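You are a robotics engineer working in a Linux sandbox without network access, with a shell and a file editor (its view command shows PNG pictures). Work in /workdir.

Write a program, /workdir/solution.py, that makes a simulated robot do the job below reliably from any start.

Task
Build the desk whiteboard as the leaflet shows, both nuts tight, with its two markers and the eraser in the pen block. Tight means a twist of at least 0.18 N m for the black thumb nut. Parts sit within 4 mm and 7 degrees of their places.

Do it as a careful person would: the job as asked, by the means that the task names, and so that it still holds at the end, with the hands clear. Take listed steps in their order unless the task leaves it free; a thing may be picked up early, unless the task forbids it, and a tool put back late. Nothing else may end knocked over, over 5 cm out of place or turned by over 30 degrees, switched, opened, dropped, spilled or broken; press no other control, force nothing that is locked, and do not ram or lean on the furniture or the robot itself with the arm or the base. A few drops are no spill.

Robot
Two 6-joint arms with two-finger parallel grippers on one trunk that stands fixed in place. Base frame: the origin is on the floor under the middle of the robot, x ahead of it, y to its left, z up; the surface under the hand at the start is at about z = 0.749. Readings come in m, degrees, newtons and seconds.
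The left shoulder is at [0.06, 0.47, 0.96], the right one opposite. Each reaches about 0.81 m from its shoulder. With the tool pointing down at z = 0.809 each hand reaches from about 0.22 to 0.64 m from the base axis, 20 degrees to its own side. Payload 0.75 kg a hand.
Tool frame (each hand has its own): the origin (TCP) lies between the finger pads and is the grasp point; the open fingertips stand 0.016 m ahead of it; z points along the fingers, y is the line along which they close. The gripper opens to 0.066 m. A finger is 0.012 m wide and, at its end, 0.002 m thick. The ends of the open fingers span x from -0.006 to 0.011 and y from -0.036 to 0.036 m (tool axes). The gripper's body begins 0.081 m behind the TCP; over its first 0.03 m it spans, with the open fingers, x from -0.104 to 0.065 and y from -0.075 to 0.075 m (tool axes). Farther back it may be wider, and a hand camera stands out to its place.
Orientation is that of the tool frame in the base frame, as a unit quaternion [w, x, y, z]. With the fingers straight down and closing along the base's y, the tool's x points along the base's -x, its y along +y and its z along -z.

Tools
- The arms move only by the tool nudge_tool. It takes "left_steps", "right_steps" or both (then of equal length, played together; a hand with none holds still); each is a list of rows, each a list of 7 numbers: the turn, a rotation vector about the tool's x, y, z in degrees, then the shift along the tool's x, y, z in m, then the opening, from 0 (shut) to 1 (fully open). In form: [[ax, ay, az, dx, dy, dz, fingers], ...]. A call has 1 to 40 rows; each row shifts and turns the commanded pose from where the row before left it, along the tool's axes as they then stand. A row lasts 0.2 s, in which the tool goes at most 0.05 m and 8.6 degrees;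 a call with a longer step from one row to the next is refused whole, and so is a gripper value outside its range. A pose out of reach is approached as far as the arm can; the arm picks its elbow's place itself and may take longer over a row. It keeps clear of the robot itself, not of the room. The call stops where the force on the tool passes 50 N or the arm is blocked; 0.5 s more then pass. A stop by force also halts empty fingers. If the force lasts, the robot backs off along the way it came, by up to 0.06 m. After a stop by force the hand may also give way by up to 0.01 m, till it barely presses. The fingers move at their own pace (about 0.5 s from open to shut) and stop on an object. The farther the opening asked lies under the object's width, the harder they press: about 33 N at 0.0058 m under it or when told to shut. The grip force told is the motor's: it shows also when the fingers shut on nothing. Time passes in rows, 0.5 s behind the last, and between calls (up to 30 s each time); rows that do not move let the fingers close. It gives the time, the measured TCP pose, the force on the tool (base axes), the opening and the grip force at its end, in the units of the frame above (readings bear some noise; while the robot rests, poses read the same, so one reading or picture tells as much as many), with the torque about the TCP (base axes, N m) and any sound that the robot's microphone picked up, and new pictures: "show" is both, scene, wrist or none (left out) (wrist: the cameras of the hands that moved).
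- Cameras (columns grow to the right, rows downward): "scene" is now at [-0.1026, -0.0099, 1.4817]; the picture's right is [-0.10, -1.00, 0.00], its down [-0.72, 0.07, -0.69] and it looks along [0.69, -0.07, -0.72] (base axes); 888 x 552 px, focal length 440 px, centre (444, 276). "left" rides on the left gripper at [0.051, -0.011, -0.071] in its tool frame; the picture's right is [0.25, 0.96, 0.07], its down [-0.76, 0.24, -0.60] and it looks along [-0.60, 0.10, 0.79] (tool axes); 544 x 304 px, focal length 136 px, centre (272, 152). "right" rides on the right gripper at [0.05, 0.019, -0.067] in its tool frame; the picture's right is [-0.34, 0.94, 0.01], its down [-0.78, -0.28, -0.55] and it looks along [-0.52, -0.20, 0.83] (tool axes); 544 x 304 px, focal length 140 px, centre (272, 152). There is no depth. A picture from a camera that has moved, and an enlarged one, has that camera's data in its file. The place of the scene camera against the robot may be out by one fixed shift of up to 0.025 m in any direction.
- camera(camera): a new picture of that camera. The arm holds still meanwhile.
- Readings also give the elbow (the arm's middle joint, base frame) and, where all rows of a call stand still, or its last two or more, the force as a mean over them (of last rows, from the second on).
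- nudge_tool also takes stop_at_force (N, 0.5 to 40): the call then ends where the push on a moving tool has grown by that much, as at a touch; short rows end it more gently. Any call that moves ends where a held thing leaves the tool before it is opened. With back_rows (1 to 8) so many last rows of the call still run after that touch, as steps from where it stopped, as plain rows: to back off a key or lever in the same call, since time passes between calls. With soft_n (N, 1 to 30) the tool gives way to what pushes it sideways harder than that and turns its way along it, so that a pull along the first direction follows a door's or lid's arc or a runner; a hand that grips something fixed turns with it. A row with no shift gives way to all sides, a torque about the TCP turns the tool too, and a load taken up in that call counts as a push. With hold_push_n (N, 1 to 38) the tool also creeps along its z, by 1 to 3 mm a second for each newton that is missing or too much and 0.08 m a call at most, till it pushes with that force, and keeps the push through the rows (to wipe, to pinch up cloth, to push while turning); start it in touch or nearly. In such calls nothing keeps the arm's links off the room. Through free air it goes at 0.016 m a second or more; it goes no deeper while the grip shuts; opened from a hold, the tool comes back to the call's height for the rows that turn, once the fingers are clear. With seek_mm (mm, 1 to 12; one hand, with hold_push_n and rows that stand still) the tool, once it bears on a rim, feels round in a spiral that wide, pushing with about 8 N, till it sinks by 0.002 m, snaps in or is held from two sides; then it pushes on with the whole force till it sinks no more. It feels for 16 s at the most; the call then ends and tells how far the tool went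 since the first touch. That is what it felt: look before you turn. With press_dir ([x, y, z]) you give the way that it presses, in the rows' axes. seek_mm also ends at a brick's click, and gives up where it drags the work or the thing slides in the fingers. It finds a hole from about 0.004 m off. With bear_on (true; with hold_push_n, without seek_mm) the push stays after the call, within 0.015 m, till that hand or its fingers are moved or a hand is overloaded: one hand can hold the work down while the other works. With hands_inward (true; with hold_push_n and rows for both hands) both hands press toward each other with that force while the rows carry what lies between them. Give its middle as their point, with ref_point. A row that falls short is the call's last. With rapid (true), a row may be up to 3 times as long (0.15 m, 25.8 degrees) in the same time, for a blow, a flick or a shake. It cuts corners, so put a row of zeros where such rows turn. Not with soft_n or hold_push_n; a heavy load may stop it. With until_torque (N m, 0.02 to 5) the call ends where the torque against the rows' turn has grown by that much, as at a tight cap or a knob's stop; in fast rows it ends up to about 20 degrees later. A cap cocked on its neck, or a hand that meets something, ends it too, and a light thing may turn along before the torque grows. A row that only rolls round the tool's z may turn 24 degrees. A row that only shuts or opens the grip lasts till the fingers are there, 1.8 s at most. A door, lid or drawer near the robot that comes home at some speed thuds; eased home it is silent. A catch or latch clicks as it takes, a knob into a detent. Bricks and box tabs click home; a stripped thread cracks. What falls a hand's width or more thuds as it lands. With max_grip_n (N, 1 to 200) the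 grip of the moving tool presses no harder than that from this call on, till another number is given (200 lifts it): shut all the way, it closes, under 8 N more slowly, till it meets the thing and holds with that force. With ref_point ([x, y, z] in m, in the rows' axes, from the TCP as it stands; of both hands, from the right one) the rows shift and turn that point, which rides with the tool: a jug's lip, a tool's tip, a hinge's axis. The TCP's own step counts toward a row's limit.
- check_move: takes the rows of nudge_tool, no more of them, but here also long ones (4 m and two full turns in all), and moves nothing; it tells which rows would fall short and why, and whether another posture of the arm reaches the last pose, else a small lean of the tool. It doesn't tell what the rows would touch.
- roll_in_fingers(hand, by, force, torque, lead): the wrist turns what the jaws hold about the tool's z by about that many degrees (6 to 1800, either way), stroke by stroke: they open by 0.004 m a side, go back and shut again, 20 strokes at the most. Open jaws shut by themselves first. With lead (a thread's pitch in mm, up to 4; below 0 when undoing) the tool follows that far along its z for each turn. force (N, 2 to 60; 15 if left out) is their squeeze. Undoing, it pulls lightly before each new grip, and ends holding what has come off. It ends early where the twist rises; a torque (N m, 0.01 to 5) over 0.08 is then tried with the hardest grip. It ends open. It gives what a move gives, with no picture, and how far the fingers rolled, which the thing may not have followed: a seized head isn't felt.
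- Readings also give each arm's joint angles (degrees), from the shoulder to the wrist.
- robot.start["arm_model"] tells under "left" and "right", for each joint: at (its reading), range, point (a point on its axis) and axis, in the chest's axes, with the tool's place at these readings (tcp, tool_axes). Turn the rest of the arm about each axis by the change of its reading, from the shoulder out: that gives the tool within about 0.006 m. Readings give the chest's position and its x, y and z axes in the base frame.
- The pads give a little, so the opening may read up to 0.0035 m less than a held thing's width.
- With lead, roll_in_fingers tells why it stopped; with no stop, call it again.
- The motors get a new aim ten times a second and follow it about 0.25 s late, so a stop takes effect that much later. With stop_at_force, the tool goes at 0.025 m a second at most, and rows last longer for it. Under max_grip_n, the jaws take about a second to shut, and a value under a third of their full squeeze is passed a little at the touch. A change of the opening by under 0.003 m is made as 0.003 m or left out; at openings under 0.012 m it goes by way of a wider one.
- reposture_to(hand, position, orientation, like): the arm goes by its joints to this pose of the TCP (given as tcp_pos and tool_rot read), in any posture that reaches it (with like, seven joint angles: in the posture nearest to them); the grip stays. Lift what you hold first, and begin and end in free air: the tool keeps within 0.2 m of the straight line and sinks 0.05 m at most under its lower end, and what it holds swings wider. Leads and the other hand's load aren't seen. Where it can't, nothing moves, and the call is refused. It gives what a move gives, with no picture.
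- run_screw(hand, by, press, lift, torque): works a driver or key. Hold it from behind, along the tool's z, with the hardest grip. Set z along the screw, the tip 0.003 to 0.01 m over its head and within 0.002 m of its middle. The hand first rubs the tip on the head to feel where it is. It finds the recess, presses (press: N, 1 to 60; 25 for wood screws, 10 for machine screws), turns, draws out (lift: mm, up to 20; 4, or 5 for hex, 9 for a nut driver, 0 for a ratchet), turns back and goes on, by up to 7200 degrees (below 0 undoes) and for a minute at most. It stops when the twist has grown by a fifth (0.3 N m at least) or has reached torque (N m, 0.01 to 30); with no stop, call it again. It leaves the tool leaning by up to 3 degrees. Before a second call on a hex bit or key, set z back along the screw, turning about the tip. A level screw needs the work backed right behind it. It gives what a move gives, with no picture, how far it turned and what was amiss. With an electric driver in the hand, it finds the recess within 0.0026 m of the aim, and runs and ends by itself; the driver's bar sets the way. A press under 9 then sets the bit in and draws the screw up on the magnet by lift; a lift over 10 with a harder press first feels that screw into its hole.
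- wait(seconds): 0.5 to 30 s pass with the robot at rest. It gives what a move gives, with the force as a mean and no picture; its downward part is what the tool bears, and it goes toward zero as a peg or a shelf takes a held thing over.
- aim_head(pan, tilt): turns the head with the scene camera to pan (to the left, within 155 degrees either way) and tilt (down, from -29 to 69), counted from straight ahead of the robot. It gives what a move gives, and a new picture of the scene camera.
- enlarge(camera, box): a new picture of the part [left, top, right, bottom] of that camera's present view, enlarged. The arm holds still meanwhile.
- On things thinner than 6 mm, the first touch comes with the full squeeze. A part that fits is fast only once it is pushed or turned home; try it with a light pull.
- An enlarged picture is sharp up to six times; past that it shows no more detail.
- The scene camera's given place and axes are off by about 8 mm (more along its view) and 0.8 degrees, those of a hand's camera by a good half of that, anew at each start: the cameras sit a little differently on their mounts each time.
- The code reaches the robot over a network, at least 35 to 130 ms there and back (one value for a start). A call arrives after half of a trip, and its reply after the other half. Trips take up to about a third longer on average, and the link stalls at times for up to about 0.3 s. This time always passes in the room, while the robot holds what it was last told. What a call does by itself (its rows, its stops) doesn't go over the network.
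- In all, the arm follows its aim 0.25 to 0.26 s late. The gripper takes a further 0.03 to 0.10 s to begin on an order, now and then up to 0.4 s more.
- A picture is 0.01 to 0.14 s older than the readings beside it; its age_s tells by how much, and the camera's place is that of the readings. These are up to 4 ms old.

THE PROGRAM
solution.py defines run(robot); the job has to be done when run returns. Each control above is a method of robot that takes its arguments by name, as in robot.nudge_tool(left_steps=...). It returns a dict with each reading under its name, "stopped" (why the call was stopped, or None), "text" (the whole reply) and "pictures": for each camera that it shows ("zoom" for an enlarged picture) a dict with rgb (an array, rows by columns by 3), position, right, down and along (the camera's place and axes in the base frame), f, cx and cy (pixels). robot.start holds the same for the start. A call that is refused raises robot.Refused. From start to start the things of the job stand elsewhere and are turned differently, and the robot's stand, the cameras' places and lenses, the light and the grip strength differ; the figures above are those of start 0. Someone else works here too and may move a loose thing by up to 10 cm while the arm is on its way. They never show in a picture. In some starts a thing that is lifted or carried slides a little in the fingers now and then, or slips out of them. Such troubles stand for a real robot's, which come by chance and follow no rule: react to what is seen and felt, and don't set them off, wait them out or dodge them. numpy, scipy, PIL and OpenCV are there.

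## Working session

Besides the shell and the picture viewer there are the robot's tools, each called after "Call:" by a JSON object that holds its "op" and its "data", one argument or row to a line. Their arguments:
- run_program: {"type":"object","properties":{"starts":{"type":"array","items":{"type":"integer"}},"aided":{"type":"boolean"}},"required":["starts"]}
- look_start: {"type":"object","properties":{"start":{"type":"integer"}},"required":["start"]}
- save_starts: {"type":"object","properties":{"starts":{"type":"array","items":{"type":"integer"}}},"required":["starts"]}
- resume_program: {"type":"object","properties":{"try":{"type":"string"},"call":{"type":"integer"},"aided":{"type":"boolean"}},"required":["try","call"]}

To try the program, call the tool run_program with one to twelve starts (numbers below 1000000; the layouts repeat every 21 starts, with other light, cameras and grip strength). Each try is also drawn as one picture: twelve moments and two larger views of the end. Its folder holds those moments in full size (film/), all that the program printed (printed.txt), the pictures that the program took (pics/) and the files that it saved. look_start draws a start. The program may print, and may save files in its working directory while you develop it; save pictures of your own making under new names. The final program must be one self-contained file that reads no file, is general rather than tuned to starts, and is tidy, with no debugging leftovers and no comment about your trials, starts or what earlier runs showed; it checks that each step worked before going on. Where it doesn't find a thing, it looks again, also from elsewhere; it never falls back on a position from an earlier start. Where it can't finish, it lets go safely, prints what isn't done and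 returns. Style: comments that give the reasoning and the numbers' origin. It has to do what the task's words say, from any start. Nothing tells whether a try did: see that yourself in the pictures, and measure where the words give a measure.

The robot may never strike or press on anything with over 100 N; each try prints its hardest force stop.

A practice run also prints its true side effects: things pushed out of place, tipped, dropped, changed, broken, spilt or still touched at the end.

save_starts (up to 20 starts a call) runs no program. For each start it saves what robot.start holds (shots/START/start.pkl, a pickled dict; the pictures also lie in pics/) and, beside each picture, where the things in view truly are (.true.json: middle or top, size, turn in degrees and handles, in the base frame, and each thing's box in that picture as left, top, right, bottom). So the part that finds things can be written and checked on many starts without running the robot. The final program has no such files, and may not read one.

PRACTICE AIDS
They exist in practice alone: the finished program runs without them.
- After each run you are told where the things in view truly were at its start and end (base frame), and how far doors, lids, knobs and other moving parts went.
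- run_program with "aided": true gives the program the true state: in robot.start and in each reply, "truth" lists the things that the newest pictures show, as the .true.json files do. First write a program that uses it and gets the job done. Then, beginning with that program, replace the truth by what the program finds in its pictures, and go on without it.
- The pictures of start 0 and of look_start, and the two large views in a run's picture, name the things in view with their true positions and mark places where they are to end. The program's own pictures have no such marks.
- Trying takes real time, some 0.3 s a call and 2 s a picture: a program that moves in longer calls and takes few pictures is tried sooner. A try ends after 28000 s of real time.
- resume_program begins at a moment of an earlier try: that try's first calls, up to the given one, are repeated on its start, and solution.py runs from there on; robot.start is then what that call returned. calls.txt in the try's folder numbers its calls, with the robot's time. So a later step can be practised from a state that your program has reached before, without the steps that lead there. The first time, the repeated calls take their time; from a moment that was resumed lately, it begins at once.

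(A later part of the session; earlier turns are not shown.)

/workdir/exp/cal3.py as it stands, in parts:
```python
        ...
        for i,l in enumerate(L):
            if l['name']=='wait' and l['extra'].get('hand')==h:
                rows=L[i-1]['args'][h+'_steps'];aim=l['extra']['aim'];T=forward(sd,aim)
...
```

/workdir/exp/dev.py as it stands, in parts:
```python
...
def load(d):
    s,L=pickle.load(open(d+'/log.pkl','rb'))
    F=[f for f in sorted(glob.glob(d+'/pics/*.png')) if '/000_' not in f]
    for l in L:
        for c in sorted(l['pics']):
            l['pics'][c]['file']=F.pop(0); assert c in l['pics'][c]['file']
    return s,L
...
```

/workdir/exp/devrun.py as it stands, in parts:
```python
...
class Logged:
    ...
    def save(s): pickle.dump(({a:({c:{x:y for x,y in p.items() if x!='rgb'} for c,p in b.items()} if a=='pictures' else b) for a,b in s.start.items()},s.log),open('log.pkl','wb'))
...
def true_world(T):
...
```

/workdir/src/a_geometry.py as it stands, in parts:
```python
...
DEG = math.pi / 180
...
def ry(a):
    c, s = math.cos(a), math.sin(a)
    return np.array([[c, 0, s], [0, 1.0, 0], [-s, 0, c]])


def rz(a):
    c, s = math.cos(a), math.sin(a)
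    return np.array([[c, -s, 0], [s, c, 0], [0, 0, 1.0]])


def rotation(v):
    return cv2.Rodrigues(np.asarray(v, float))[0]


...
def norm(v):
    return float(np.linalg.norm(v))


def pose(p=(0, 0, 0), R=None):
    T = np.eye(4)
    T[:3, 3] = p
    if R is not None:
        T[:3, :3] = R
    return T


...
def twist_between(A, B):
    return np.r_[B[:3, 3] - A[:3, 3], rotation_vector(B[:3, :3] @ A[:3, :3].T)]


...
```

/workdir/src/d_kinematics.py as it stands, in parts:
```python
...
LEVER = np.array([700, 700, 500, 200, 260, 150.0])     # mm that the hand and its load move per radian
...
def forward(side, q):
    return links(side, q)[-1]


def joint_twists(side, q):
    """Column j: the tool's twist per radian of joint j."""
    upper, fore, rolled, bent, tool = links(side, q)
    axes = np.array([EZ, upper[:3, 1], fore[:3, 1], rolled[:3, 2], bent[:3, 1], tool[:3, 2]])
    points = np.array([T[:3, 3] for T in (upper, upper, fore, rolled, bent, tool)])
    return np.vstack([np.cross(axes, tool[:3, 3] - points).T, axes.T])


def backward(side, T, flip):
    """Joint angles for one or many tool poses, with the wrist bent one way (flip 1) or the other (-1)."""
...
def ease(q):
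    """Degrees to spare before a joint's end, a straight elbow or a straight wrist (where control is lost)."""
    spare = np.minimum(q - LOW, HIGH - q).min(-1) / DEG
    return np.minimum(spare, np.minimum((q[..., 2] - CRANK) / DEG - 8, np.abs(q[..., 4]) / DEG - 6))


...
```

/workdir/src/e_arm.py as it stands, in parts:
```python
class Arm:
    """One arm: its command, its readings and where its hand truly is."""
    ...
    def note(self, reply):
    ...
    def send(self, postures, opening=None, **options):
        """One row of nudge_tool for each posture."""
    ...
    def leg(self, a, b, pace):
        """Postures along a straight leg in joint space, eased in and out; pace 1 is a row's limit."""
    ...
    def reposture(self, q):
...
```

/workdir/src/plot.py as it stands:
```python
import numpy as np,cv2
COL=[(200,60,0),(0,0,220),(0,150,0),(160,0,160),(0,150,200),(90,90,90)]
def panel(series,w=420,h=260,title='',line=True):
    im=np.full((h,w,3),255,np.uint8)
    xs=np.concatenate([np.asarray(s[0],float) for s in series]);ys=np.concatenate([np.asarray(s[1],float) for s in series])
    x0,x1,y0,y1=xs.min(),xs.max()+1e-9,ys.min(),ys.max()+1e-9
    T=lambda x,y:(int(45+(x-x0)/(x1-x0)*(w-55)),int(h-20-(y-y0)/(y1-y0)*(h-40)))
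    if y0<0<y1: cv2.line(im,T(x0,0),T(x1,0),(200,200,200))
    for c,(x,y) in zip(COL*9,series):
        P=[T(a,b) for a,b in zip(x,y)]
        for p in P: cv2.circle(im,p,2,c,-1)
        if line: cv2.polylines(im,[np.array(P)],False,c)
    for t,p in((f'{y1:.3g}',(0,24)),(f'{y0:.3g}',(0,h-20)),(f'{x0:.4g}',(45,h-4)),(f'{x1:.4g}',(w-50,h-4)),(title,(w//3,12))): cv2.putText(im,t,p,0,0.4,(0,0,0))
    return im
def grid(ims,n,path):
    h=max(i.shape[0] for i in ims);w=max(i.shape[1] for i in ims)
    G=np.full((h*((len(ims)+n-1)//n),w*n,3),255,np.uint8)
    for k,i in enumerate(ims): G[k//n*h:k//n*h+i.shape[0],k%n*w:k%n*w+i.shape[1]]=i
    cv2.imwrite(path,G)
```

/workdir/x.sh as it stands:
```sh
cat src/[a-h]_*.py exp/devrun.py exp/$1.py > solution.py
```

View /workdir/v/p.png

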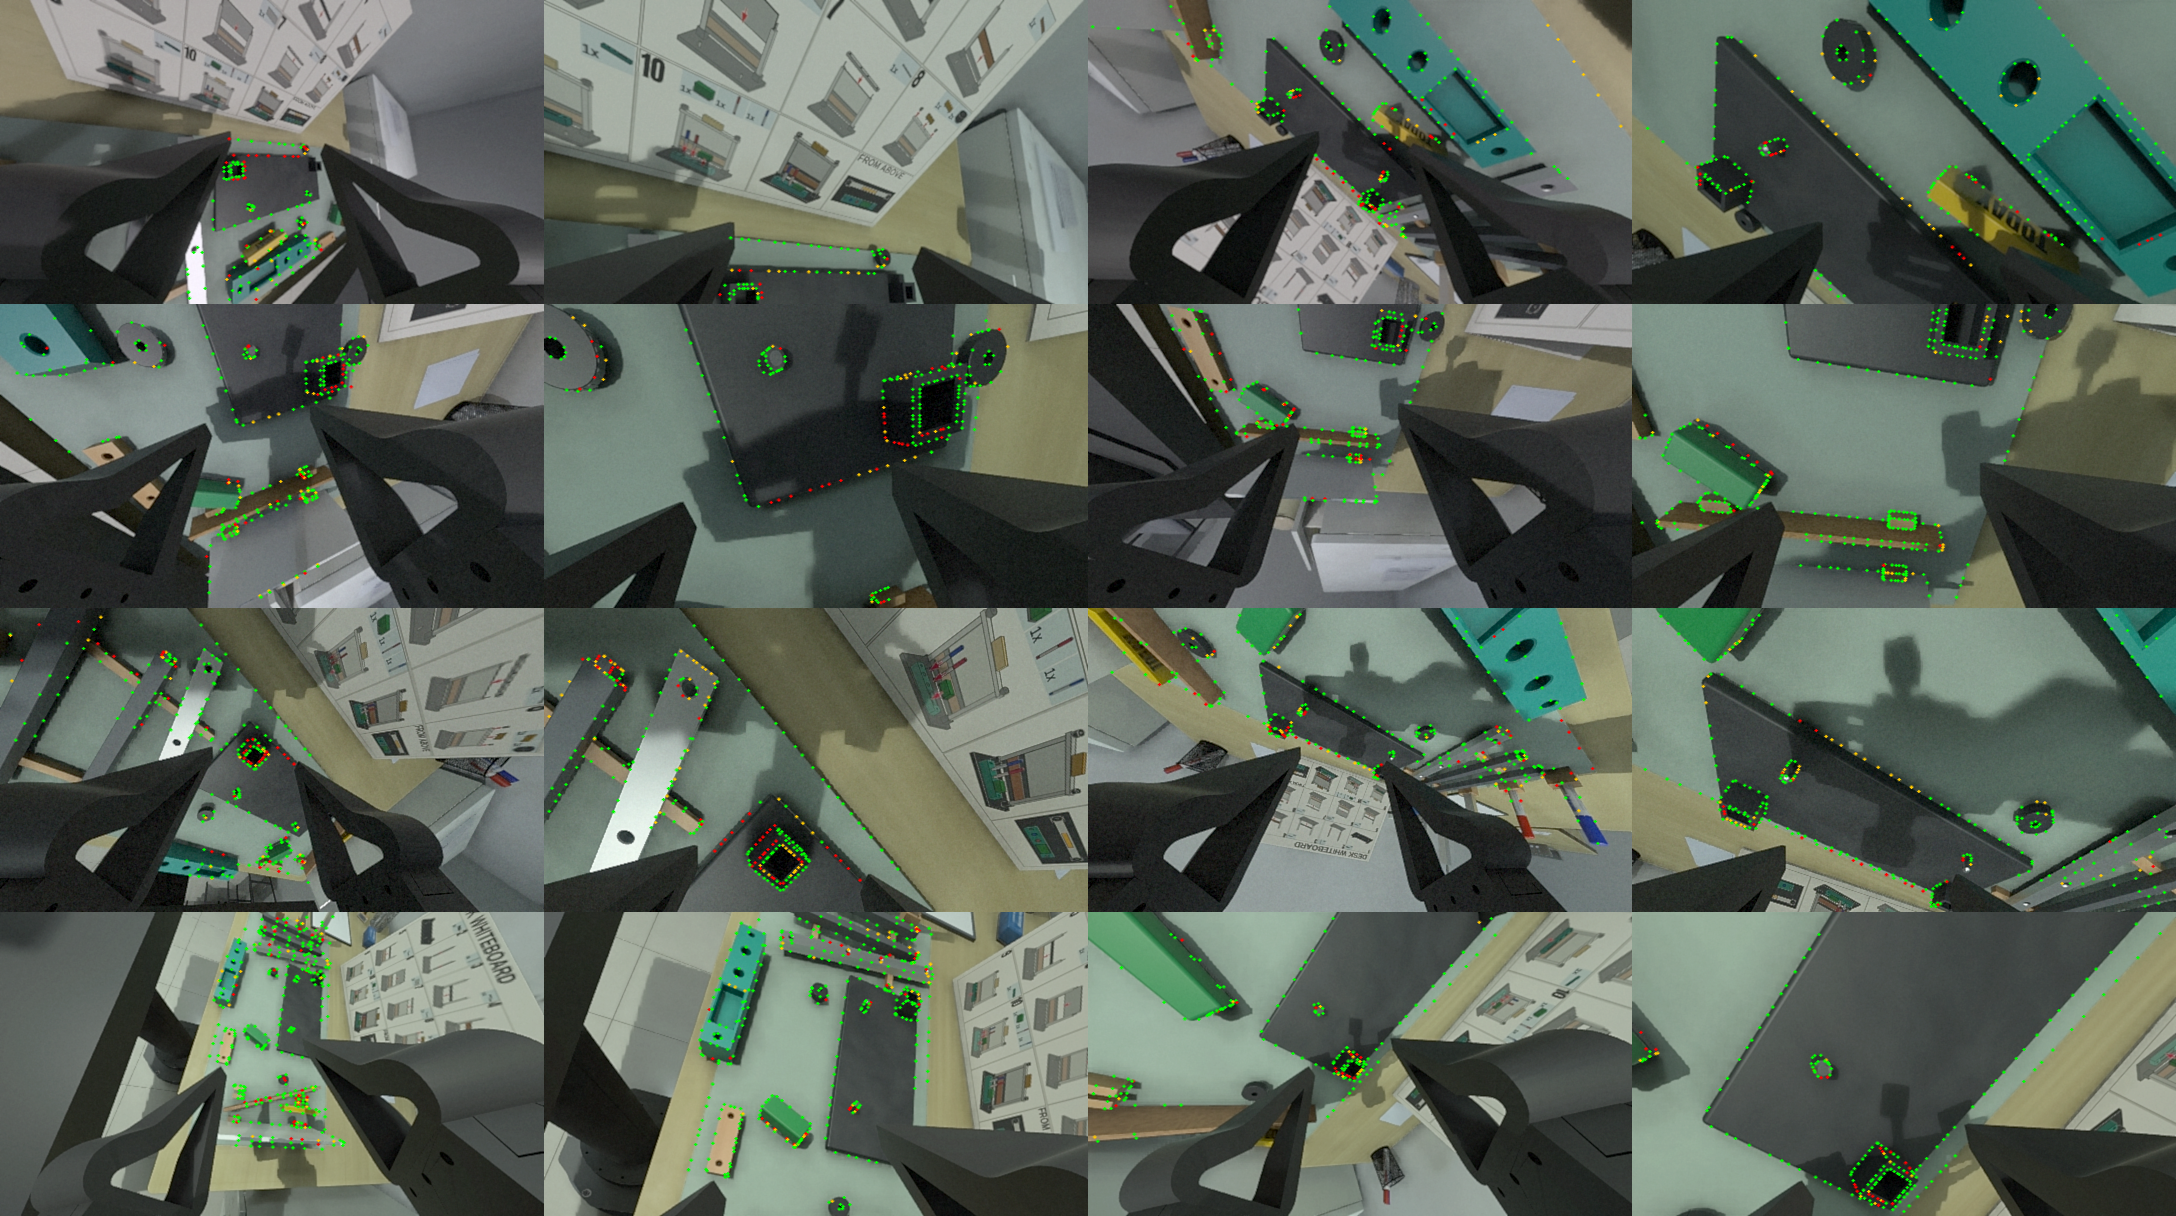

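```bash
cd /workdir && grep -h -B1 fixed runs/010_*/printed.txt; sed -i "s/if l\['name'\]=='wait' and/if l['name']=='wait' and L[i-1]['name']=='nudge_tool' and/" exp/cal3.py && rm v/p.png && python3 exp/cal3.py
```

```text
left 2 47 187.8 q [-45.85  51.6   46.17 165.29 -65.44 167.15] err [ -0.21  -5.98  -1.06 -62.81  38.63 -44.97] minq4 1
  fixed [-0.09  0.4   0.14 -0.2   0.14 -0.26]
--
left 2 35 165.2 q [-55.56  40.11  62.36   7.57  66.45 -17.08] err [  -3.97  -11.98   16.94 -101.1   -66.76  -31.35] minq4 1
  fixed [-0.18  0.44  0.84 -0.04 -0.18 -0.4 ]
8 left creep [0.8 0.3 1.1]
   j 0 23 [ 0.    0.15 -0.01] res 0.10 g 0.00..0.00
   j 1 24 [ 0.11  0.73 -0.22] res 0.38 g 5.00..9.97
   j 2 24 [-0.01  0.17  0.02] res 0.53 g 3.44..4.14
   j 3 24 [0.31 0.26 0.15] res 0.45 g -0.46..0.59
   j 4 23 [-0.06  0.14  0.08] res 0.28 g -0.33..0.49
   j 5 25 [ 0.46  0.3  -0.07] res 0.45 g -0.06..0.05
8 right creep [0.7 0.6 0.8]
5 left creep [ 0.6  0.6 12.4]
   j 0 24 [0.   0.11 0.09] res 0.10 g 0.00..0.00
   j 1 25 [ 0.21  0.76 -0.85] res 0.58 g 5.12..10.10
   j 2 26 [-0.31  0.07  0.57] res 1.19 g 2.39..4.15
   j 3 25 [ 0.19  0.25 -0.11] res 0.39 g -0.50..0.33
   j 4 25 [ 1.43 -0.05  0.27] res 0.53 g -0.40..0.49
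   j 5 26 [-3.81  0.14 -0.03] res 0.50 g -0.06..0.05
5 right creep [0.7 1.1 1.4]
15 left creep [0.9 0.5 0.5]
   j 0 22 [0.   0.16 0.03] res 0.09 g 0.00..0.00
   j 1 25 [ 0.11  0.75 -0.24] res 0.16 g 3.37..9.60
   j 2 24 [-0.13  0.33  0.21] res 0.26 g 2.79..4.22
   j 3 25 [0.22 0.25 0.06] res 0.21 g -0.54..0.33
   j 4 23 [0.91 0.2  0.17] res 0.21 g -0.65..0.46
   j 5 25 [1.18 0.11 0.09] res 0.26 g -0.07..0.06
15 right creep [0.5 0.9 2.3]
```

View /workdir/v/p.png

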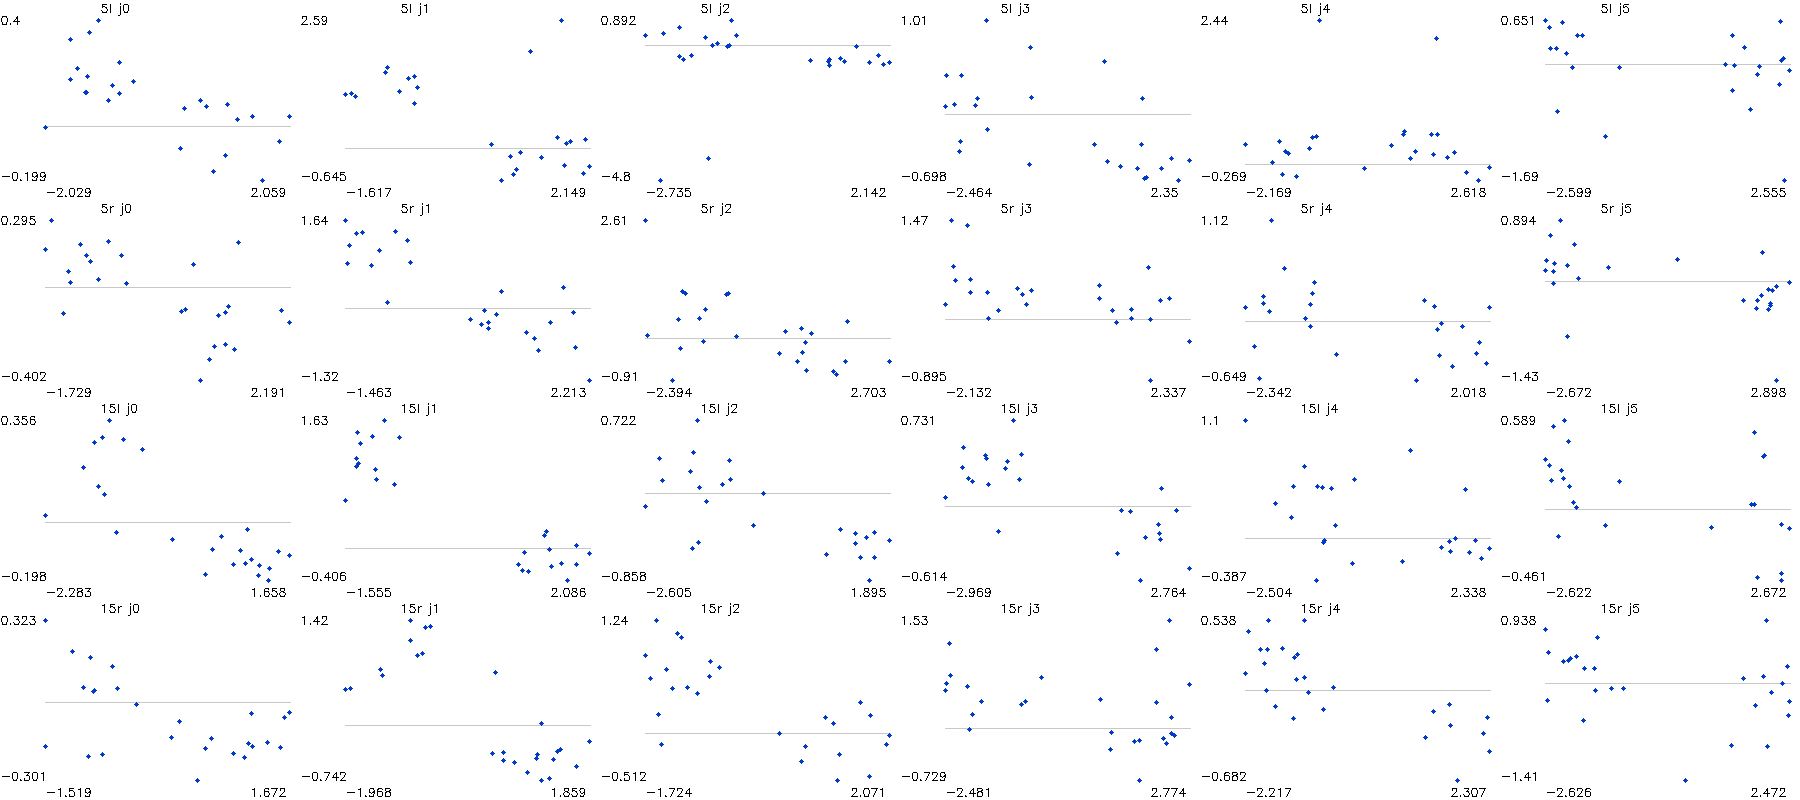

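```bash
cd /workdir
cat > exp/e6.py <<'E'
def run(robot):
    R=Logged(robot);sc,B=true_world(robot.start['truth']);F=B[0].T
    arms=[Arm(R,'left'),Arm(R,'right')];rng=np.random.default_rng(int(F[0,3]));out=open('out.txt','w')
    park=lambda a:np.array([a.side*10,-25,100,0,80,0])*DEG
    for a in arms: a.send(a.leg(a.aim,park(a),.9))
    for a in arms:
        for az,tilt,roll in ((45,88,0),(70,50,180-30),(80,30,0)):
            T=pose([480,a.side*20,1050],rz(-a.side*az*DEG)@ry(math.pi-tilt*DEG)@rz(roll*DEG));q=backward(a.side,T,1)
            if ease(q)<3: q=backward(a.side,T,-1)
            print(a.name,q/DEG,ease(q),file=out)
            a.reposture(q)
            def miss(q):
                J=joint_twists(a.side,q);d=a.q-q;d[1]=0;t=J@d;return norm(t[:3])+60*norm(t[3:])
            for strat in 'abcd':
                tq=q+rng.normal(size=6)*.5*DEG;bias=np.zeros(6);sense=np.array([1,1,-1,1,-1,1]);act=np.ones(6);M=[]
                back=np.array([.9,2.5,1.8,1.6,1.4,1.6])*DEG*sense
                for it in range(6):
                    cmd=tq+bias
                    if strat in 'ab': rows=[cmd-k*back*act for k in (1,1,.5,.15,0)]
                    elif strat=='d': rows=[cmd-k*back*act for k in (1,1,0,0)]
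                    else: rows=[cmd-k*back*act*.7 for k in (1,-.85,.72,-.6,.5,-.4,.3,-.22,.14,-.07,0)]
                    a.send(rows);e=tq-a.q;M.append(miss(tq))
                    print('     ',strat,e/DEG,act,file=out)
                    if strat!='a': act=(np.abs(e)*LEVER>.35)*1.;act[1]=0
                    bias+=e*act*(1 if it<1 else .75)
                print('  ',strat,np.array(M),file=out)
            q0=a.q.copy();a.send([a.aim+np.eye(6)[1]*k*DEG for k in (.5,1.2,2,2.6,3)]);print('   shoulder',(a.q-q0)/DEG,file=out)
            q0=a.q.copy();a.send([a.aim+np.eye(6)[1]*k*DEG for k in (.3,.6,.8)]);print('   shoulder',(a.q-q0)/DEG,file=out)
            q0=a.q.copy();a.note(R.wait(seconds=3));print('   creep',(a.q-q0)/DEG,file=out)
        a.reposture(park(a))
    a=arms[0];print(R.check_move(left_steps=[[0,0,0,0,0,.01,1]])['text'],file=out)
    R.save()
E
sh x.sh e6
```

```text
(no output)
```

Call:
{"op": "run_program", "data": {
  "starts": [5,15],
  "aided": true
}}

```text
start 5: the program ran to its end; ended at 336 s after 173 calls; force stops 0; side effects: none; picture: runs/011_start5/film.png
truly, at the start (base frame, m): grooved post middle [0.592, 0.334, 0.859], turned 176.0 degrees; grooved post middle [0.513, 0.339, 0.859], turned 174.0 degrees; cross rail middle [0.488, 0.292, 0.768], turned 180.0 degrees; cork strip middle [0.461, -0.273, 0.768], turned -164.0 degrees; cross rail middle [0.486, 0.232, 0.768], turned 1.0 degrees; white panel middle [0.451, -0.337, 0.803], turned 176.0 degrees; top bar middle [0.497, 0.182, 0.767], turned -169.0 degrees; yellow sign middle [0.52, -0.297, 0.769], turned 175.0 degrees; pen block middle [0.316, 0.042, 0.765], turned -95.0 degrees; slim blue marker middle [0.369, 0.348, 0.81], turned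 80.0 degrees; slim red marker middle [0.434, 0.344, 0.81], turned -84.0 degrees; green eraser middle [0.4, -0.131, 0.767], turned -31.0 degrees; black thumb nut middle [0.48, -0.228, 0.758], turned 9.0 degrees; black thumb nut middle [0.43, 0.092, 0.758], turned 130.0 degrees; framing board middle [0.471, -0.006, 0.76], turned -94.0 degrees; memo board foot middle [0.531, -0.009, 0.772], turned -94.0 degrees
truly, at the end (base frame, m): grooved post middle [0.592, 0.334, 0.859], turned 176.0 degrees; grooved post middle [0.513, 0.339, 0.859], turned 174.0 degrees; cross rail middle [0.488, 0.292, 0.768], turned 180.0 degrees; cork strip middle [0.461, -0.273, 0.768], turned -164.0 degrees; cross rail middle [0.486, 0.232, 0.768], turned 1.0 degrees; white panel middle [0.451, -0.337, 0.803], turned 176.0 degrees; top bar middle [0.497, 0.182, 0.767], turned -169.0 degrees; yellow sign middle [0.52, -0.297, 0.769], turned 175.0 degrees; pen block middle [0.316, 0.042, 0.765], turned -95.0 degrees; slim blue marker middle [0.369, 0.348, 0.81], turned 80.0 degrees; slim red marker middle [0.434, 0.344, 0.81], turned -84.0 degrees; green eraser middle [0.4, -0.131, 0.767], turned -31.0 degrees; black thumb nut middle [0.48, -0.228, 0.758], turned 9.0 degrees; black thumb nut middle [0.43, 0.092, 0.758], turned 130.0 degrees

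start 15: the program ran to its end; ended at 333 s after 173 calls; force stops 0; side effects: none; picture: runs/011_start15/film.png
truly, at the start (base frame, m): grooved post middle [0.547, 0.4, 0.857], turned -85.0 degrees; grooved post middle [0.446, 0.401, 0.857], turned -169.0 degrees; cross rail middle [0.432, 0.339, 0.769], turned -172.0 degrees; cork strip middle [0.499, -0.196, 0.769], turned -175.0 degrees; cross rail middle [0.451, 0.278, 0.769], turned 8.0 degrees; white panel middle [0.504, -0.258, 0.802], turned -175.0 degrees; top bar middle [0.45, 0.234, 0.768], turned -171.0 degrees; yellow sign middle [0.408, -0.167, 0.77], turned -154.0 degrees; pen block middle [0.369, 0.101, 0.766], turned -78.0 degrees; slim blue marker middle [0.333, 0.383, 0.81], turned -91.0 degrees; slim red marker middle [0.395, 0.388, 0.81], turned 119.0 degrees; green eraser middle [0.428, -0.103, 0.768], turned 30.0 degrees; black thumb nut middle [0.534, -0.229, 0.76], turned 81.0 degrees; black thumb nut middle [0.426, 0.163, 0.76], turned 83.0 degrees; framing board middle [0.478, 0.06, 0.762], turned -85.0 degrees; memo board foot middle [0.535, 0.065, 0.772], turned -85.0 degrees
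truly, at the end (base frame, m): grooved post middle [0.547, 0.4, 0.857], turned -85.0 degrees; grooved post middle [0.446, 0.401, 0.857], turned -169.0 degrees; cross rail middle [0.432, 0.339, 0.769], turned -172.0 degrees; cork strip middle [0.499, -0.196, 0.769], turned -175.0 degrees; cross rail middle [0.451, 0.278, 0.769], turned 8.0 degrees; white panel middle [0.504, -0.258, 0.802], turned -175.0 degrees; top bar middle [0.45, 0.234, 0.768], turned -171.0 degrees; yellow sign middle [0.408, -0.167, 0.77], turned -154.0 degrees; pen block middle [0.369, 0.101, 0.766], turned -78.0 degrees; slim blue marker middle [0.333, 0.383, 0.81], turned -91.0 degrees; slim red marker middle [0.395, 0.388, 0.81], turned 119.0 degrees; green eraser middle [0.428, -0.103, 0.768], turned 30.0 degrees; black thumb nut middle [0.534, -0.229, 0.76], turned 81.0 degrees; black thumb nut middle [0.426, 0.163, 0.76], turned 83.0 degrees
```

```bash
cd /workdir && grep -v '^      ' runs/011_start5/out.txt; grep -v '^      ' runs/011_start15/out.txt | head -26; sed -n 2,28p runs/011_start5/out.txt
```

```text
left [-47.92  21.06 101.53  -5.72 -30.71   4.82] 24.71277196287003
   a [11.41  1.03  2.73  3.41  2.19  1.2 ]
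   b [10.77  1.98  1.63  2.34  3.67  5.3 ]
   c [5.42 3.15 0.61 1.66 0.79 2.17]
   d [8.2  4.58 1.93 2.6  0.72 3.72]
   shoulder [-0.03  2.69 -0.12  0.18 -0.82 -0.01]
   shoulder [ 0.01  0.73 -0.07 -0.09  0.23 -0.  ]
   creep [0. 0. 0. 0. 0. 0.]
left [ -39.79   24.81   70.74  -33.8    43.86 -163.72] 11.27879715034188
   a [11.54  2.6   1.54  1.63  1.01  4.46]
   b [9.46 0.87 1.85 1.13 4.55 4.27]
   c [8.96 2.25 1.26 2.95 1.49 1.61]
   d [13.75  1.7   3.87  6.67  3.64  5.  ]
   shoulder [-0.19  2.62 -0.09 -0.05 -0.49  0.06]
   shoulder [-0.05  0.67  0.08  0.25 -0.02 -0.17]
   creep [0. 0. 0. 0. 0. 0.]
left [-41.13  42.22  32.16 -18.48  81.85  37.63] 12.929878956615873
   a [4.11 7.17 1.59 6.04 3.54 4.54]
   b [ 9.12  5.25  1.15 11.86  8.13  3.45]
   c [8.63 6.26 1.49 3.17 2.23 6.83]
   d [9.35 5.2  6.54 1.52 3.74 4.44]
   shoulder [-0.03  1.67  1.89 -0.03 -1.4   0.19]
   shoulder [-0.    1.11  0.27 -0.   -0.24  0.04]
   creep [0. 0. 0. 0. 0. 0.]
right [ 47.92  21.06 101.53   5.72 -30.71  -4.82] 24.71277196287003
   a [11.7   1.86  1.47  2.77  4.46  1.5 ]
   b [10.9   1.91  3.27  3.05  2.7   0.92]
   c [5.58 2.93 3.66 3.85 2.44 0.99]
   d [8.36 2.13 1.51 1.83 2.61 1.96]
   shoulder [ 0.41  2.46  0.    1.53 -0.19 -0.86]
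   shoulder [ 0.03  1.01 -0.01 -0.91  0.17  0.68]
   creep [-0.   -0.01 -0.   -0.    0.   -0.  ]
right [ 39.79  24.81  70.74  33.8   43.86 103.72] 37.86319282868391
   a [10.83  1.19  2.75  3.17  1.16  2.07]
   b [11.06  2.07  2.03  3.22  5.13  1.98]
   c [8.72 2.07 2.52 2.94 2.2  1.96]
   d [9.59 1.51 3.35 1.77 3.7  5.71]
   shoulder [ 0.    2.68 -0.04  0.61 -0.62 -0.9 ]
   shoulder [-0.04  0.96  0.02 -0.11 -0.01  0.33]
   creep [ 0.01  0.01 -0.01  0.12 -0.   -0.2 ]
right [ 41.13  42.22  32.16  18.48  81.85 -37.63] 12.929878956615873
   a [15.07  7.76  4.45  1.28  3.27  3.25]
   b [6.15 4.96 0.84 9.68 3.45 8.51]
   c [ 6.62  9.66  9.69  2.1  11.88  2.8 ]
   d [6.75 3.34 6.03 9.25 7.57 2.31]
   shoulder [ 0.03  2.16  0.46  0.22 -0.9  -0.13]
   shoulder [-0.02  0.73 -0.01  0.    0.16  0.01]
   creep [0. 0. 0. 0. 0. 0.]
every row is in reach
left [-47.92  21.06 101.53  -5.72 -30.71   4.82] 24.71277196287003
   a [9.58 2.72 1.94 1.25 1.38 1.74]
   b [10.48  0.82  1.96  0.84  1.02  2.38]
   c [4.48 1.68 0.42 0.31 0.5  0.61]
   d [12.96  3.01  1.01  1.19  1.11  2.39]
   shoulder [-0.01  2.95 -0.01 -0.33 -0.41  0.47]
   shoulder [ 0.02  0.61 -0.02  0.31  0.21 -0.48]
   creep [0. 0. 0. 0. 0. 0.]
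left [ -39.79   24.81   70.74  -33.8    43.86 -163.72] 11.27879715034188
   a [10.42  1.49  1.08  2.29  1.51  1.4 ]
   b [10.31  1.89  2.11  2.87  1.22  1.75]
   c [8.64 3.82 1.42 2.15 2.29 1.02]
   d [9.57 0.83 2.3  1.5  1.36 2.75]
   shoulder [ 0.    2.85 -0.29  0.25  0.09  0.11]
   shoulder [ 0.    0.68 -0.01 -0.1  -0.18  0.11]
   creep [0. 0. 0. 0. 0. 0.]
left [-41.13  42.22  32.16 -18.48  81.85  37.63] 12.929878956615873
   a [5.03 7.23 3.83 1.   3.33 2.86]
   b [9.34 5.48 1.59 1.26 1.29 1.5 ]
   c [5.62 4.42 4.39 1.65 0.79 4.37]
   d [15.15  1.7   4.82  5.48  2.28  7.58]
   shoulder [-0.01  2.25  1.41  0.19 -0.83  0.32]
   shoulder [ 0.    0.58  0.29 -0.09 -0.21  0.05]
   creep [ 0.    0.03 -0.02 -0.    0.01  0.  ]
right [ 47.92  21.06 101.53   5.72 -30.71  -4.82] 24.71277196287003
   a [9.82 1.53 1.53 2.37 1.33 1.02]
      a [ 0.04 -0.21 -0.95 -0.38 -0.53  0.73] [1. 1. 1. 1. 1. 1.]
      a [-0.   -0.05 -0.17  0.12  0.19 -0.16] [1. 1. 1. 1. 1. 1.]
      a [ 0.11  0.18 -0.16  0.03 -0.2  -0.05] [1. 1. 1. 1. 1. 1.]
      a [ 0.1  -0.19  0.33  0.53  0.08 -0.25] [1. 1. 1. 1. 1. 1.]
      a [-0.25 -0.04  0.02 -0.5  -0.02  0.03] [1. 1. 1. 1. 1. 1.]
      a [ 0.15 -0.17 -0.09  0.44  0.38 -0.35] [1. 1. 1. 1. 1. 1.]
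   a [11.41  1.03  2.73  3.41  2.19  1.2 ]
      b [-0.06 -0.42 -1.11 -0.43 -0.08  0.57] [1. 1. 1. 1. 1. 1.]
      b [ 0.12 -0.51  0.3   0.51 -0.21 -0.37] [1. 0. 1. 1. 0. 1.]
      b [ 0.05 -0.58  0.14 -0.18 -0.49  0.03] [1. 0. 1. 1. 1. 1.]
      b [-0.08 -0.55 -0.39 -0.39  0.4   0.03] [1. 0. 1. 1. 1. 0.]
      b [ 0.06 -0.57 -0.33  0.74 -0.05 -0.46] [1. 0. 1. 1. 1. 0.]
      b [ 0.08 -0.66  0.54  0.33  0.03  0.13] [1. 0. 1. 1. 0. 1.]
   b [10.77  1.98  1.63  2.34  3.67  5.3 ]
      c [-0.   -0.78 -0.44  0.5  -0.23 -0.52] [1. 1. 1. 1. 1. 1.]
      c [-0.03 -0.75 -0.22 -0.91 -0.13  0.68] [0. 0. 1. 1. 1. 1.]
      c [-0.06 -0.78  0.03 -0.11 -0.03  0.19] [0. 0. 1. 1. 1. 1.]
      c [-0.12 -0.79  0.04  0.09 -0.16 -0.12] [1. 0. 0. 1. 0. 1.]
      c [ 0.05 -0.76 -0.18  0.19  0.38 -0.32] [1. 0. 1. 0. 1. 0.]
      c [ 0.13 -0.76 -0.13  0.42 -0.16 -0.3 ] [1. 0. 1. 1. 1. 1.]
   c [5.42 3.15 0.61 1.66 0.79 2.17]
      d [-0.03 -0.49 -0.47  0.5  -0.8  -0.61] [1. 1. 1. 1. 1. 1.]
      d [ 0.07 -0.63 -0.75  0.08  0.61  0.06] [0. 0. 1. 1. 1. 1.]
      d [-0.25 -0.62 -0.1  -0.72 -0.08  0.57] [1. 0. 1. 0. 1. 0.]
      d [-0.01 -0.72  0.26 -0.    0.    0.28] [1. 0. 1. 1. 1. 1.]
      d [-0.02 -0.73 -0.13 -0.31  0.32  0.38] [0. 0. 1. 0. 0. 1.]
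      d [-0.04 -0.71 -0.1   0.05 -0.6  -0.06] [0. 0. 1. 1. 1. 1.]
```

```bash
cd /workdir && cat > /tmp/a.py <<'E'
exec(open('/workdir/exp/dev.py').read())
class Fake:
    def __init__(s,st): s.start=st
s,L=load('runs/011_start5')
a=Arm(Fake(s),'left');T=forward(1,a.aim);k=0
for l in L:
    if l['name']=='nudge_tool' and 'left_steps' in l['args']:
        for r in l['args']['left_steps']: T=T@pose(np.array(r[3:6])*1e3,rotation(np.array(r[:3])*DEG))
    elif l['name']=='reposture_to' and l['args']['hand']=='left':
        w=l['args']['orientation'];T=pose(np.array(l['args']['position'])*1e3,Rotation.from_quat(w[1:]+w[:1]).as_matrix())
    else: continue
    a.note(l['r']);e=twist_between(T,a.hand.T);q=backward(1,T,np.sign(a.q[4]));k+=1
    if k<16 or 54<k<70 or k>78: print(l['name'][:3],'%.1f'%l['r']['t'],e[:3],e[3:]/DEG,(a.q-q)/DEG,a.force)
E
python3 /tmp/a.py; cat exp/e1.py | head -50
```

```text
nud 2.8 [ 1.22  0.58 -0.41] [-1.12  0.52  0.05] [ 0.91  0.67 -0.63 -1.3   0.67  0.58] [7.6 1.1 7.4]
rep 9.0 [ 0.52  0.2  -6.2 ] [ 0.71  0.71 -0.03] [ 0.09  0.33  0.07  0.13  0.61 -0.13] [1.4 0.  4.8]
nud 10.6 [ -2.79   1.32 -11.44] [ 0.96  1.42 -0.25] [-0.04  0.21  0.95  0.38  0.53 -0.73] [-7.6  8.1  2.3]
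nud 12.2 [ -2.69   1.64 -12.68] [ 1.03  1.38 -0.19] [-0.03  0.25  1.13  0.27  0.34 -0.57] [-7.3  7.9  2.3]
nud 13.8 [ -4.05   1.29 -12.4 ] [ 1.15  1.5  -0.32] [-0.15  0.06  1.24  0.26  0.58 -0.56] [-8.2  8.1  2.9]
nud 15.4 [ -2.99   0.28 -11.73] [ 0.84  1.49 -0.11] [-0.22  0.3   0.88 -0.26  0.46 -0.33] [-9.1  8.5  1.6]
nud 17.0 [ -1.76   1.66 -12.18] [ 1.19  1.23 -0.17] [ 0.05  0.29  0.94  0.37  0.5  -0.42] [-8.6  8.1  1.9]
nud 18.6 [ -2.63   0.94 -13.44] [ 1.06  1.22 -0.06] [-0.16  0.45  1.04 -0.19  0.11 -0.06] [-8.2  8.5  2.5]
nud 20.2 [ -2.05   2.1  -13.32] [ 1.02  1.22 -0.15] [ 0.06  0.42  1.11  0.43  0.08 -0.57] [-7.   8.5  2.1]
nud 21.9 [ -1.56   0.88 -12.58] [ 0.94  1.22 -0.03] [-0.06  0.51  0.81 -0.08  0.21 -0.2 ] [-7.5  7.7  1.9]
nud 23.5 [ -2.07   0.15 -14.33] [ 1.34  1.44 -0.24] [-0.08  0.58  0.75  0.23  0.65 -0.33] [-6.4  7.4  0.9]
nud 25.1 [ -2.46   1.43 -15.49] [ 1.47  1.12 -0.29] [ 0.02  0.55  1.17  0.58  0.13 -0.32] [-7.4  6.6  1.7]
nud 26.7 [ -2.57   2.36 -18.18] [1.64 1.56 0.04] [-0.06  0.57  1.4  -0.26  0.28  0.17] [-5.2  5.  -0.5]
nud 28.3 [ -1.47   0.49 -14.02] [0.93 1.41 0.07] [-0.13  0.66  0.78 -0.4   0.2  -0.07] [-8.3  7.5  1.9]
nud 31.1 [  0.31   0.88 -12.76] [1.16 0.92 0.23] [ 0.    0.78  0.44 -0.5   0.23  0.52] [-4.   3.3 -0.5]
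nud 111.0 [ 0.01  1.07 -5.8 ] [ 0.57  0.42 -0.1 ] [0.07 0.36 0.19 0.14 0.2  0.07] [-0.9  0.   3.7]
rep 118.0 [  0.5    1.1  -10.58] [0.83 1.12 0.08] [ 0.15  0.7   0.45 -0.12  0.23 -0.04] [-6.3  5.8 -1.6]
nud 119.6 [ -0.89   0.11 -10.91] [1.02 1.12 0.01] [-0.06  0.76  0.33  0.07  0.38 -0.19] [-18.7  15.3  -9.5]
nud 121.2 [ -2.56   0.68 -11.09] [ 1.03  1.31 -0.23] [-0.06  0.19  1.4  -0.14  0.11  0.1 ] [-17.4  15.7  -7.2]
nud 122.8 [-1.98 -0.02 -9.14] [0.83 1.13 0.07] [-0.11  0.26  0.96 -0.02  0.09 -0.26] [-12.5  11.5  -4. ]
nud 124.4 [-2.66 -0.75 -8.54] [ 0.82  1.3  -0.18] [-0.14  0.69  0.05 -0.2   0.73 -0.29] [-15.2  13.2  -6.4]
nud 126.0 [-1.78 -0.98 -8.51] [ 0.57  0.87 -0.14] [-0.14  0.27  0.93 -0.14 -0.17  0.02] [ 3.3 -3.1  3.2]
nud 127.8 [  0.1    0.14 -11.49] [0.86 1.28 0.03] [ 0.07  0.96  0.11 -0.17  0.43 -0.15] [-0.1  0.3  1.2]
nud 129.5 [-2.11 -0.69 -8.52] [0.6  0.88 0.06] [-0.17  0.07  1.31 -0.06 -0.39 -0.14] [-2.9  1.2  0.6]
nud 131.1 [ -2.49  -0.93 -11.52] [ 1.35  1.1  -0.05] [-0.34  0.78  0.33  0.4   0.52 -0.39] [-12.9  10.6  -4.5]
nud 132.7 [ -1.97  -1.71 -14.14] [ 1.18  1.24 -0.  ] [-0.29  0.85  0.77  0.17  0.   -0.29] [ 0.  -0.9  2.7]
nud 134.3 [-1.15 -0.37 -9.13] [ 1.16  1.14 -0.3 ] [-0.11  1.41 -1.27  0.09  1.47 -0.27] [-18.1  16.4  -8.7]
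nud 135.9 [ -1.65  -2.28 -20.02] [ 1.5   1.62 -0.11] [-0.3   1.47  0.65  0.11  0.03 -0.19] [ 1.8 -1.2 -0.6]
nud 137.7 [  0.47   0.2  -19.81] [ 1.63  1.66 -0.01] [ 0.01  1.5   0.51  0.13  0.31 -0.06] [-8.9  7.6 -5.9]
nud 140.5 [  0.25   0.12 -16.84] [ 1.41  1.11 -0.02] [-0.07  0.87  1.19  0.3  -0.26  0.12] [-13.   10.9  -7.9]
nud 161.8 [ -0.28  -0.85 -11.06] [ 0.88  1.18 -0.14] [-0.04  1.26 -0.55 -0.09  0.74 -0.17] [-8.6  7.8 -2.9]
nud 163.2 [ 0.26  0.25 -8.81] [ 1.    0.97 -0.17] [ 0.02  1.34 -1.17  0.11  1.22 -0.18] [-19.6  15.1  -8.3]
nud 164.9 [-0.5   0.7  -4.65] [0.43 0.39 0.06] [-0.01  0.01  0.72  0.09 -0.18  0.01] [ 0.9 -0.2  3.6]
nud 166.1 [-0.2   0.49 -9.44] [0.65 0.65 0.1 ] [-0.01  0.32  1.    0.09 -0.42  0.05] [ 3.6 -3.6  4.7]
rep 171.9 [ 2.97 -1.12 -4.6 ] [-0.25  1.   -0.48] [-0.18  0.94 -0.1  -0.19  0.18  0.27] [8.1 0.8 6.3]
import numpy as np, pickle, time
from scipy.spatial.transform import Rotation as Rot
def quatR(q): return Rot.from_quat([q[1],q[2],q[3],q[0]]).as_matrix()
LOG=[]
def run(robot):
    s=robot.start
    def call(name,**k):
        t0=time.time()
        try: r=getattr(robot,name)(**k)
        except robot.Refused as e:
            print('refused',name,e); return None
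        LOG.append((name,k,{a:b for a,b in r.items() if a!='pictures'},time.time()-t0))
        return r
    def show(tag,r):
        print(tag,r['t'],r['left_tcp_pos'],r['left_tool_rot'],r['left_ft_force'],r['left_ft_torque'],r['left_joint angles'],r['stopped'])
    Z=[0,0,0,0,0,0,1]
    show('start',s)
    r=call('nudge_tool',left_steps=[[0,0,0,0,0.01,-0.005,1]]*10); show('go',r); print(r['text'])
    for i in range(3): r=call('nudge_tool',left_steps=[Z]); show('zero',r)
    r=call('wait',seconds=5); show('wait',r)
    for ax in range(6):
        st=0.5 if ax<3 else 0.002
        for sg in (1,-1,-1,1):
            for i in range(5):
                row=list(Z); row[ax]=sg*st
                r=call('nudge_tool',left_steps=[row]); show(f'ax{ax} {sg}',r)
    print(call('check_move',left_steps=[[0,0,0,-0.5,0,0,1]])['text'])
    r=call('reposture_to',hand='left',position=[0.4,0.2,1.1],orientation=[0,0,1,0]); show('rep',r); print(r['text'])
    r=call('nudge_tool',left_steps=[Z]); show('zero',r)
    t0=time.time(); r=call('camera',camera='left'); print(r['text'],time.time()-t0)
    t0=time.time(); r=call('enlarge',camera='left',box=[200,100,300,160]); print(r['text'],time.time()-t0,r['pictures']['zoom']['rgb'].shape)
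    t0=time.time(); a=np.random.rand(1000,1000); np.linalg.svd(a); print('svd',time.time()-t0)
    import os,sys; print(os.cpu_count(),os.getcwd(),sys.version,os.path.exists('/workdir/src'))
    pickle.dump((s,LOG),open('log.pkl','wb'))
```

```bash
cd /workdir && cat > /tmp/a.py <<'E'
exec(open('/workdir/exp/dev.py').read())
class Fake:
    def __init__(s,st): s.start=st
ims=[]
for n in (5,15):
  s,L=load(f'runs/011_start{n}')
  a=Arm(Fake(s),'left');T=forward(1,a.aim);X=[];g=-1
  for l in L:
    if l['name']=='nudge_tool' and 'left_steps' in l['args']:
        for r in l['args']['left_steps']: T=T@pose(np.array(r[3:6])*1e3,rotation(np.array(r[:3])*DEG))
    elif l['name']=='reposture_to' and l['args']['hand']=='left':
        w=l['args']['orientation'];T=pose(np.array(l['args']['position'])*1e3,Rotation.from_quat(w[1:]+w[:1]).as_matrix());g+=1
    else: continue
    a.note(l['r']);q=backward(1,T,np.sign(a.q[4]))
    tau=joint_twists(1,a.q).T@np.r_[a.force/1e3,a.torque]
    X.append(np.r_[g,(a.q-q)/DEG,tau])
  X=np.array(X)
  for j in range(6): ims.append(panel([(X[X[:,0]==g,1+j],X[X[:,0]==g,7+j]) for g in range(3)],300,260,f'{n} j{j}',line=False))
grid(ims,6,'v/p.png')
E
rm v/p.png; python3 /tmp/a.py
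```

```text
(no output)
```

View /workdir/v/p.png

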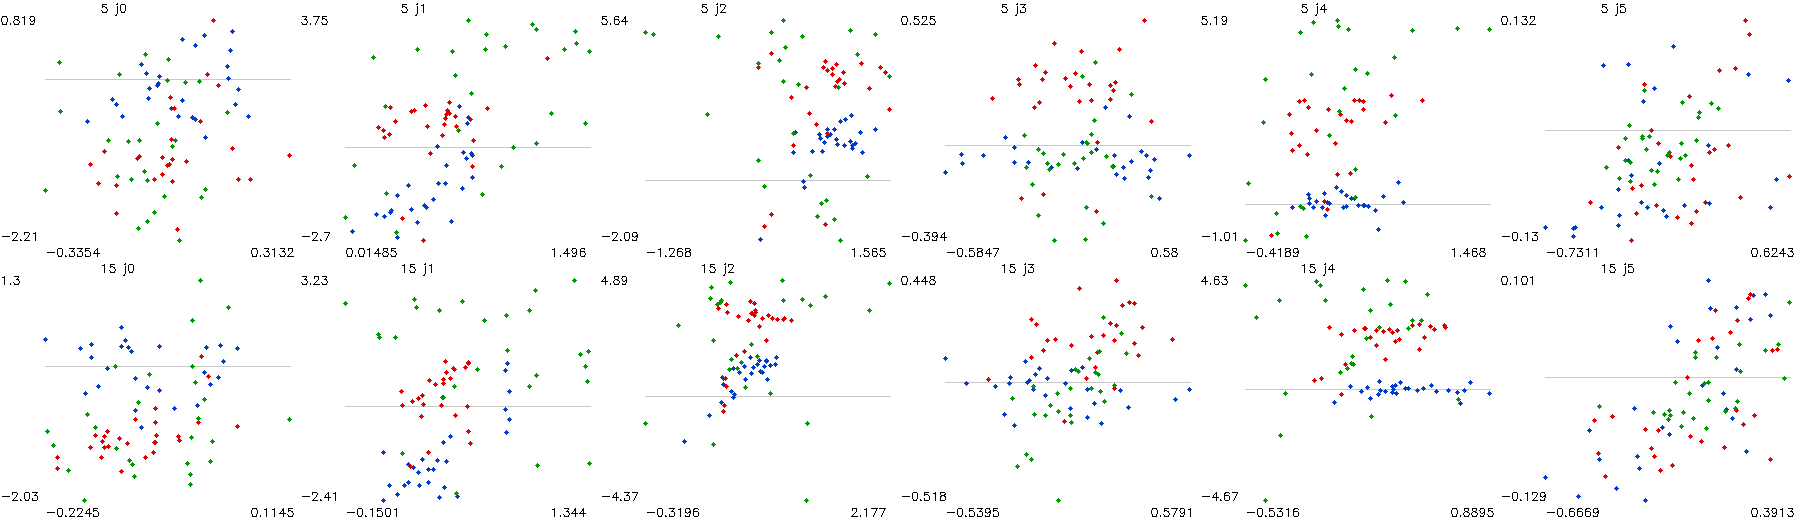

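```bash
cd /workdir && head -14 runs/002_start0/printed.txt | cut -c1-170; grep '^ax[345]' runs/002_start0/printed.txt | awk '{print $1,$2,$4,$5,$6}' | tr -d '[],' | paste - - - - - | sed 's/\tax. -\?1/ |/g'; sed -n 1,40p exp/e2.py | cut -c1-220; head -40 runs/006_start3/printed.txt | cut -c1-160
```

```text
t: 3.8
left_tcp_pos: [0.2942, 0.6216, 1.1457]
left_tool_rot: [-0.003, 0.002, 1.0, -0.006]
left_ft_force: [-3.7, -4.0, -6.9]
left_ft_torque: [0.17, -0.22, 0.03]
left_finger_gap: 0.066
left_grip_force: 0.1
left_joint angles: [-33.2, -12.6, 0.0, 87.2, 0.3, 106.2, -33.3]
left_elbow: [0.0539, 0.466, 1.266]
right_tcp_pos: [0.2961, -0.6205, 1.1448]
right_tool_rot: [-0.006, -0.002, 1.0, 0.003]
right_ft_force: [-6.3, 4.7, -8.0]
right_ft_torque: [-0.22, -0.21, -0.03]
right_finger_gap: 0.066
def run(robot):
    b=Bot(robot);T=robot.start['truth']
    g=lambda n:[np.array(t['centre']) for t in T if n in t['name']]
    b.line('right',[0.3,-0.62,1.15],DOWN)
    b.line('left',[0.3,0.3,1.15],DOWN)
    h='left'
    q0=ik(h,np.array([0.5,0.1,1.1]),tool(-20,40,10))
    b.jump(h,*fk(h,q0))
    rng=np.random.default_rng(0)
    for name,prof in (('A',[-2,-2,0]),('B',[-2,-2,-1,-0.3,0]),('C',[-2,2,-1.5,1.1,-0.8,0.5,-0.25,0]),('D',[-1.5,-1.5,1.2,1.2,-0.9,-0.9,0.6,0.6,-0.3,-0.3,0]),('E',[-2,-2,-1.6,-1.2,-0.8,-0.4,0])):
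        for i in range(8):
            q=q0+rng.uniform(-.4,.4,6)*D
            r=b.through(h,[fk(h,q+a*D*np.array([.5,1,-1,.6,.6,.6])) for a in prof],tag=name)
    b.line('left',[0.3,0.3,1.15],DOWN)
    def look(h,P,az,tilt,roll,dist,tag,zs=(6,)):
        R=tool(az,tilt,roll);p=np.array(P)-R@(b.cam[h][0]*[1,1,0]*0.6)-R[:,2]*dist
        b.line(h,b.cmd[h][0]*[1,1,0]+[0,0,1.08])
        if b.jump(h,[p[0],p[1],1.08],R) is None: return
        b.line(h,p);b.call('wait',seconds=0.5)
        pic=b.call('camera',camera=h,tag=tag)['pictures'][h]
        for z in zs: b.zoom(h,pic,P,z,tag)
    P=g('post')
    look('left',P[0]+[0,0,0.09],0,0,0,0.06,'posttop')
    look('left',P[1]+[0,0,0.09],-30,35,0,0.06,'posttop')
    look('left',g('rail')[1]+[-0.11,-0.01,0],-90,0,90,0.07,'railend')
    look('left',g('top bar')[0]+[-0.12,-0.005,0],-90,0,90,0.07,'barend')
    F=g('foot')[0]
    look('left',F+[0.025,0.125,0.02],-40,10,0,0.06,'socket')
    look('left',F+[-0.045,0.08,0.0],-40,20,0,0.06,'pin')
    b.line(h,b.cmd[h][0]*[1,1,0]+[0,0,1.1]);b.line('left',[0.3,0.62,1.15],DOWN)
    look('right',g('nut')[0],30,10,0,0.07,'nut')
    look('right',g('nut')[0],60,55,0,0.12,'nut')
    look('right',g('sign')[0],20,50,0,0.07,'sign',(3,))
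    look('right',g('eraser')[0],60,35,0,0.07,'eraser',(3,))
    look('right',g('pen block')[0],0,0,0,0.12,'block',(2,))
    h='right'
    b.line(h,b.cmd[h][0]*[1,1,0]+[0,0,1.1])
    for roll in (0,90):
        b.jump(h,[0.3,-0.1,1.1],tool(0,45,roll))
        pic=b.call('camera',camera='scene',tag='hand')['pictures']['scene']
no ik left [np.float64(0.5768491072926853), np.float64(0.38528904678238923), 1.08]
no ik left [np.float64(0.5402623181525321), np.float64(0.14928478606091578), 1.08]
no ik right [np.float64(0.36793472711346775), np.float64(0.0859857463286197), 1.08]
```

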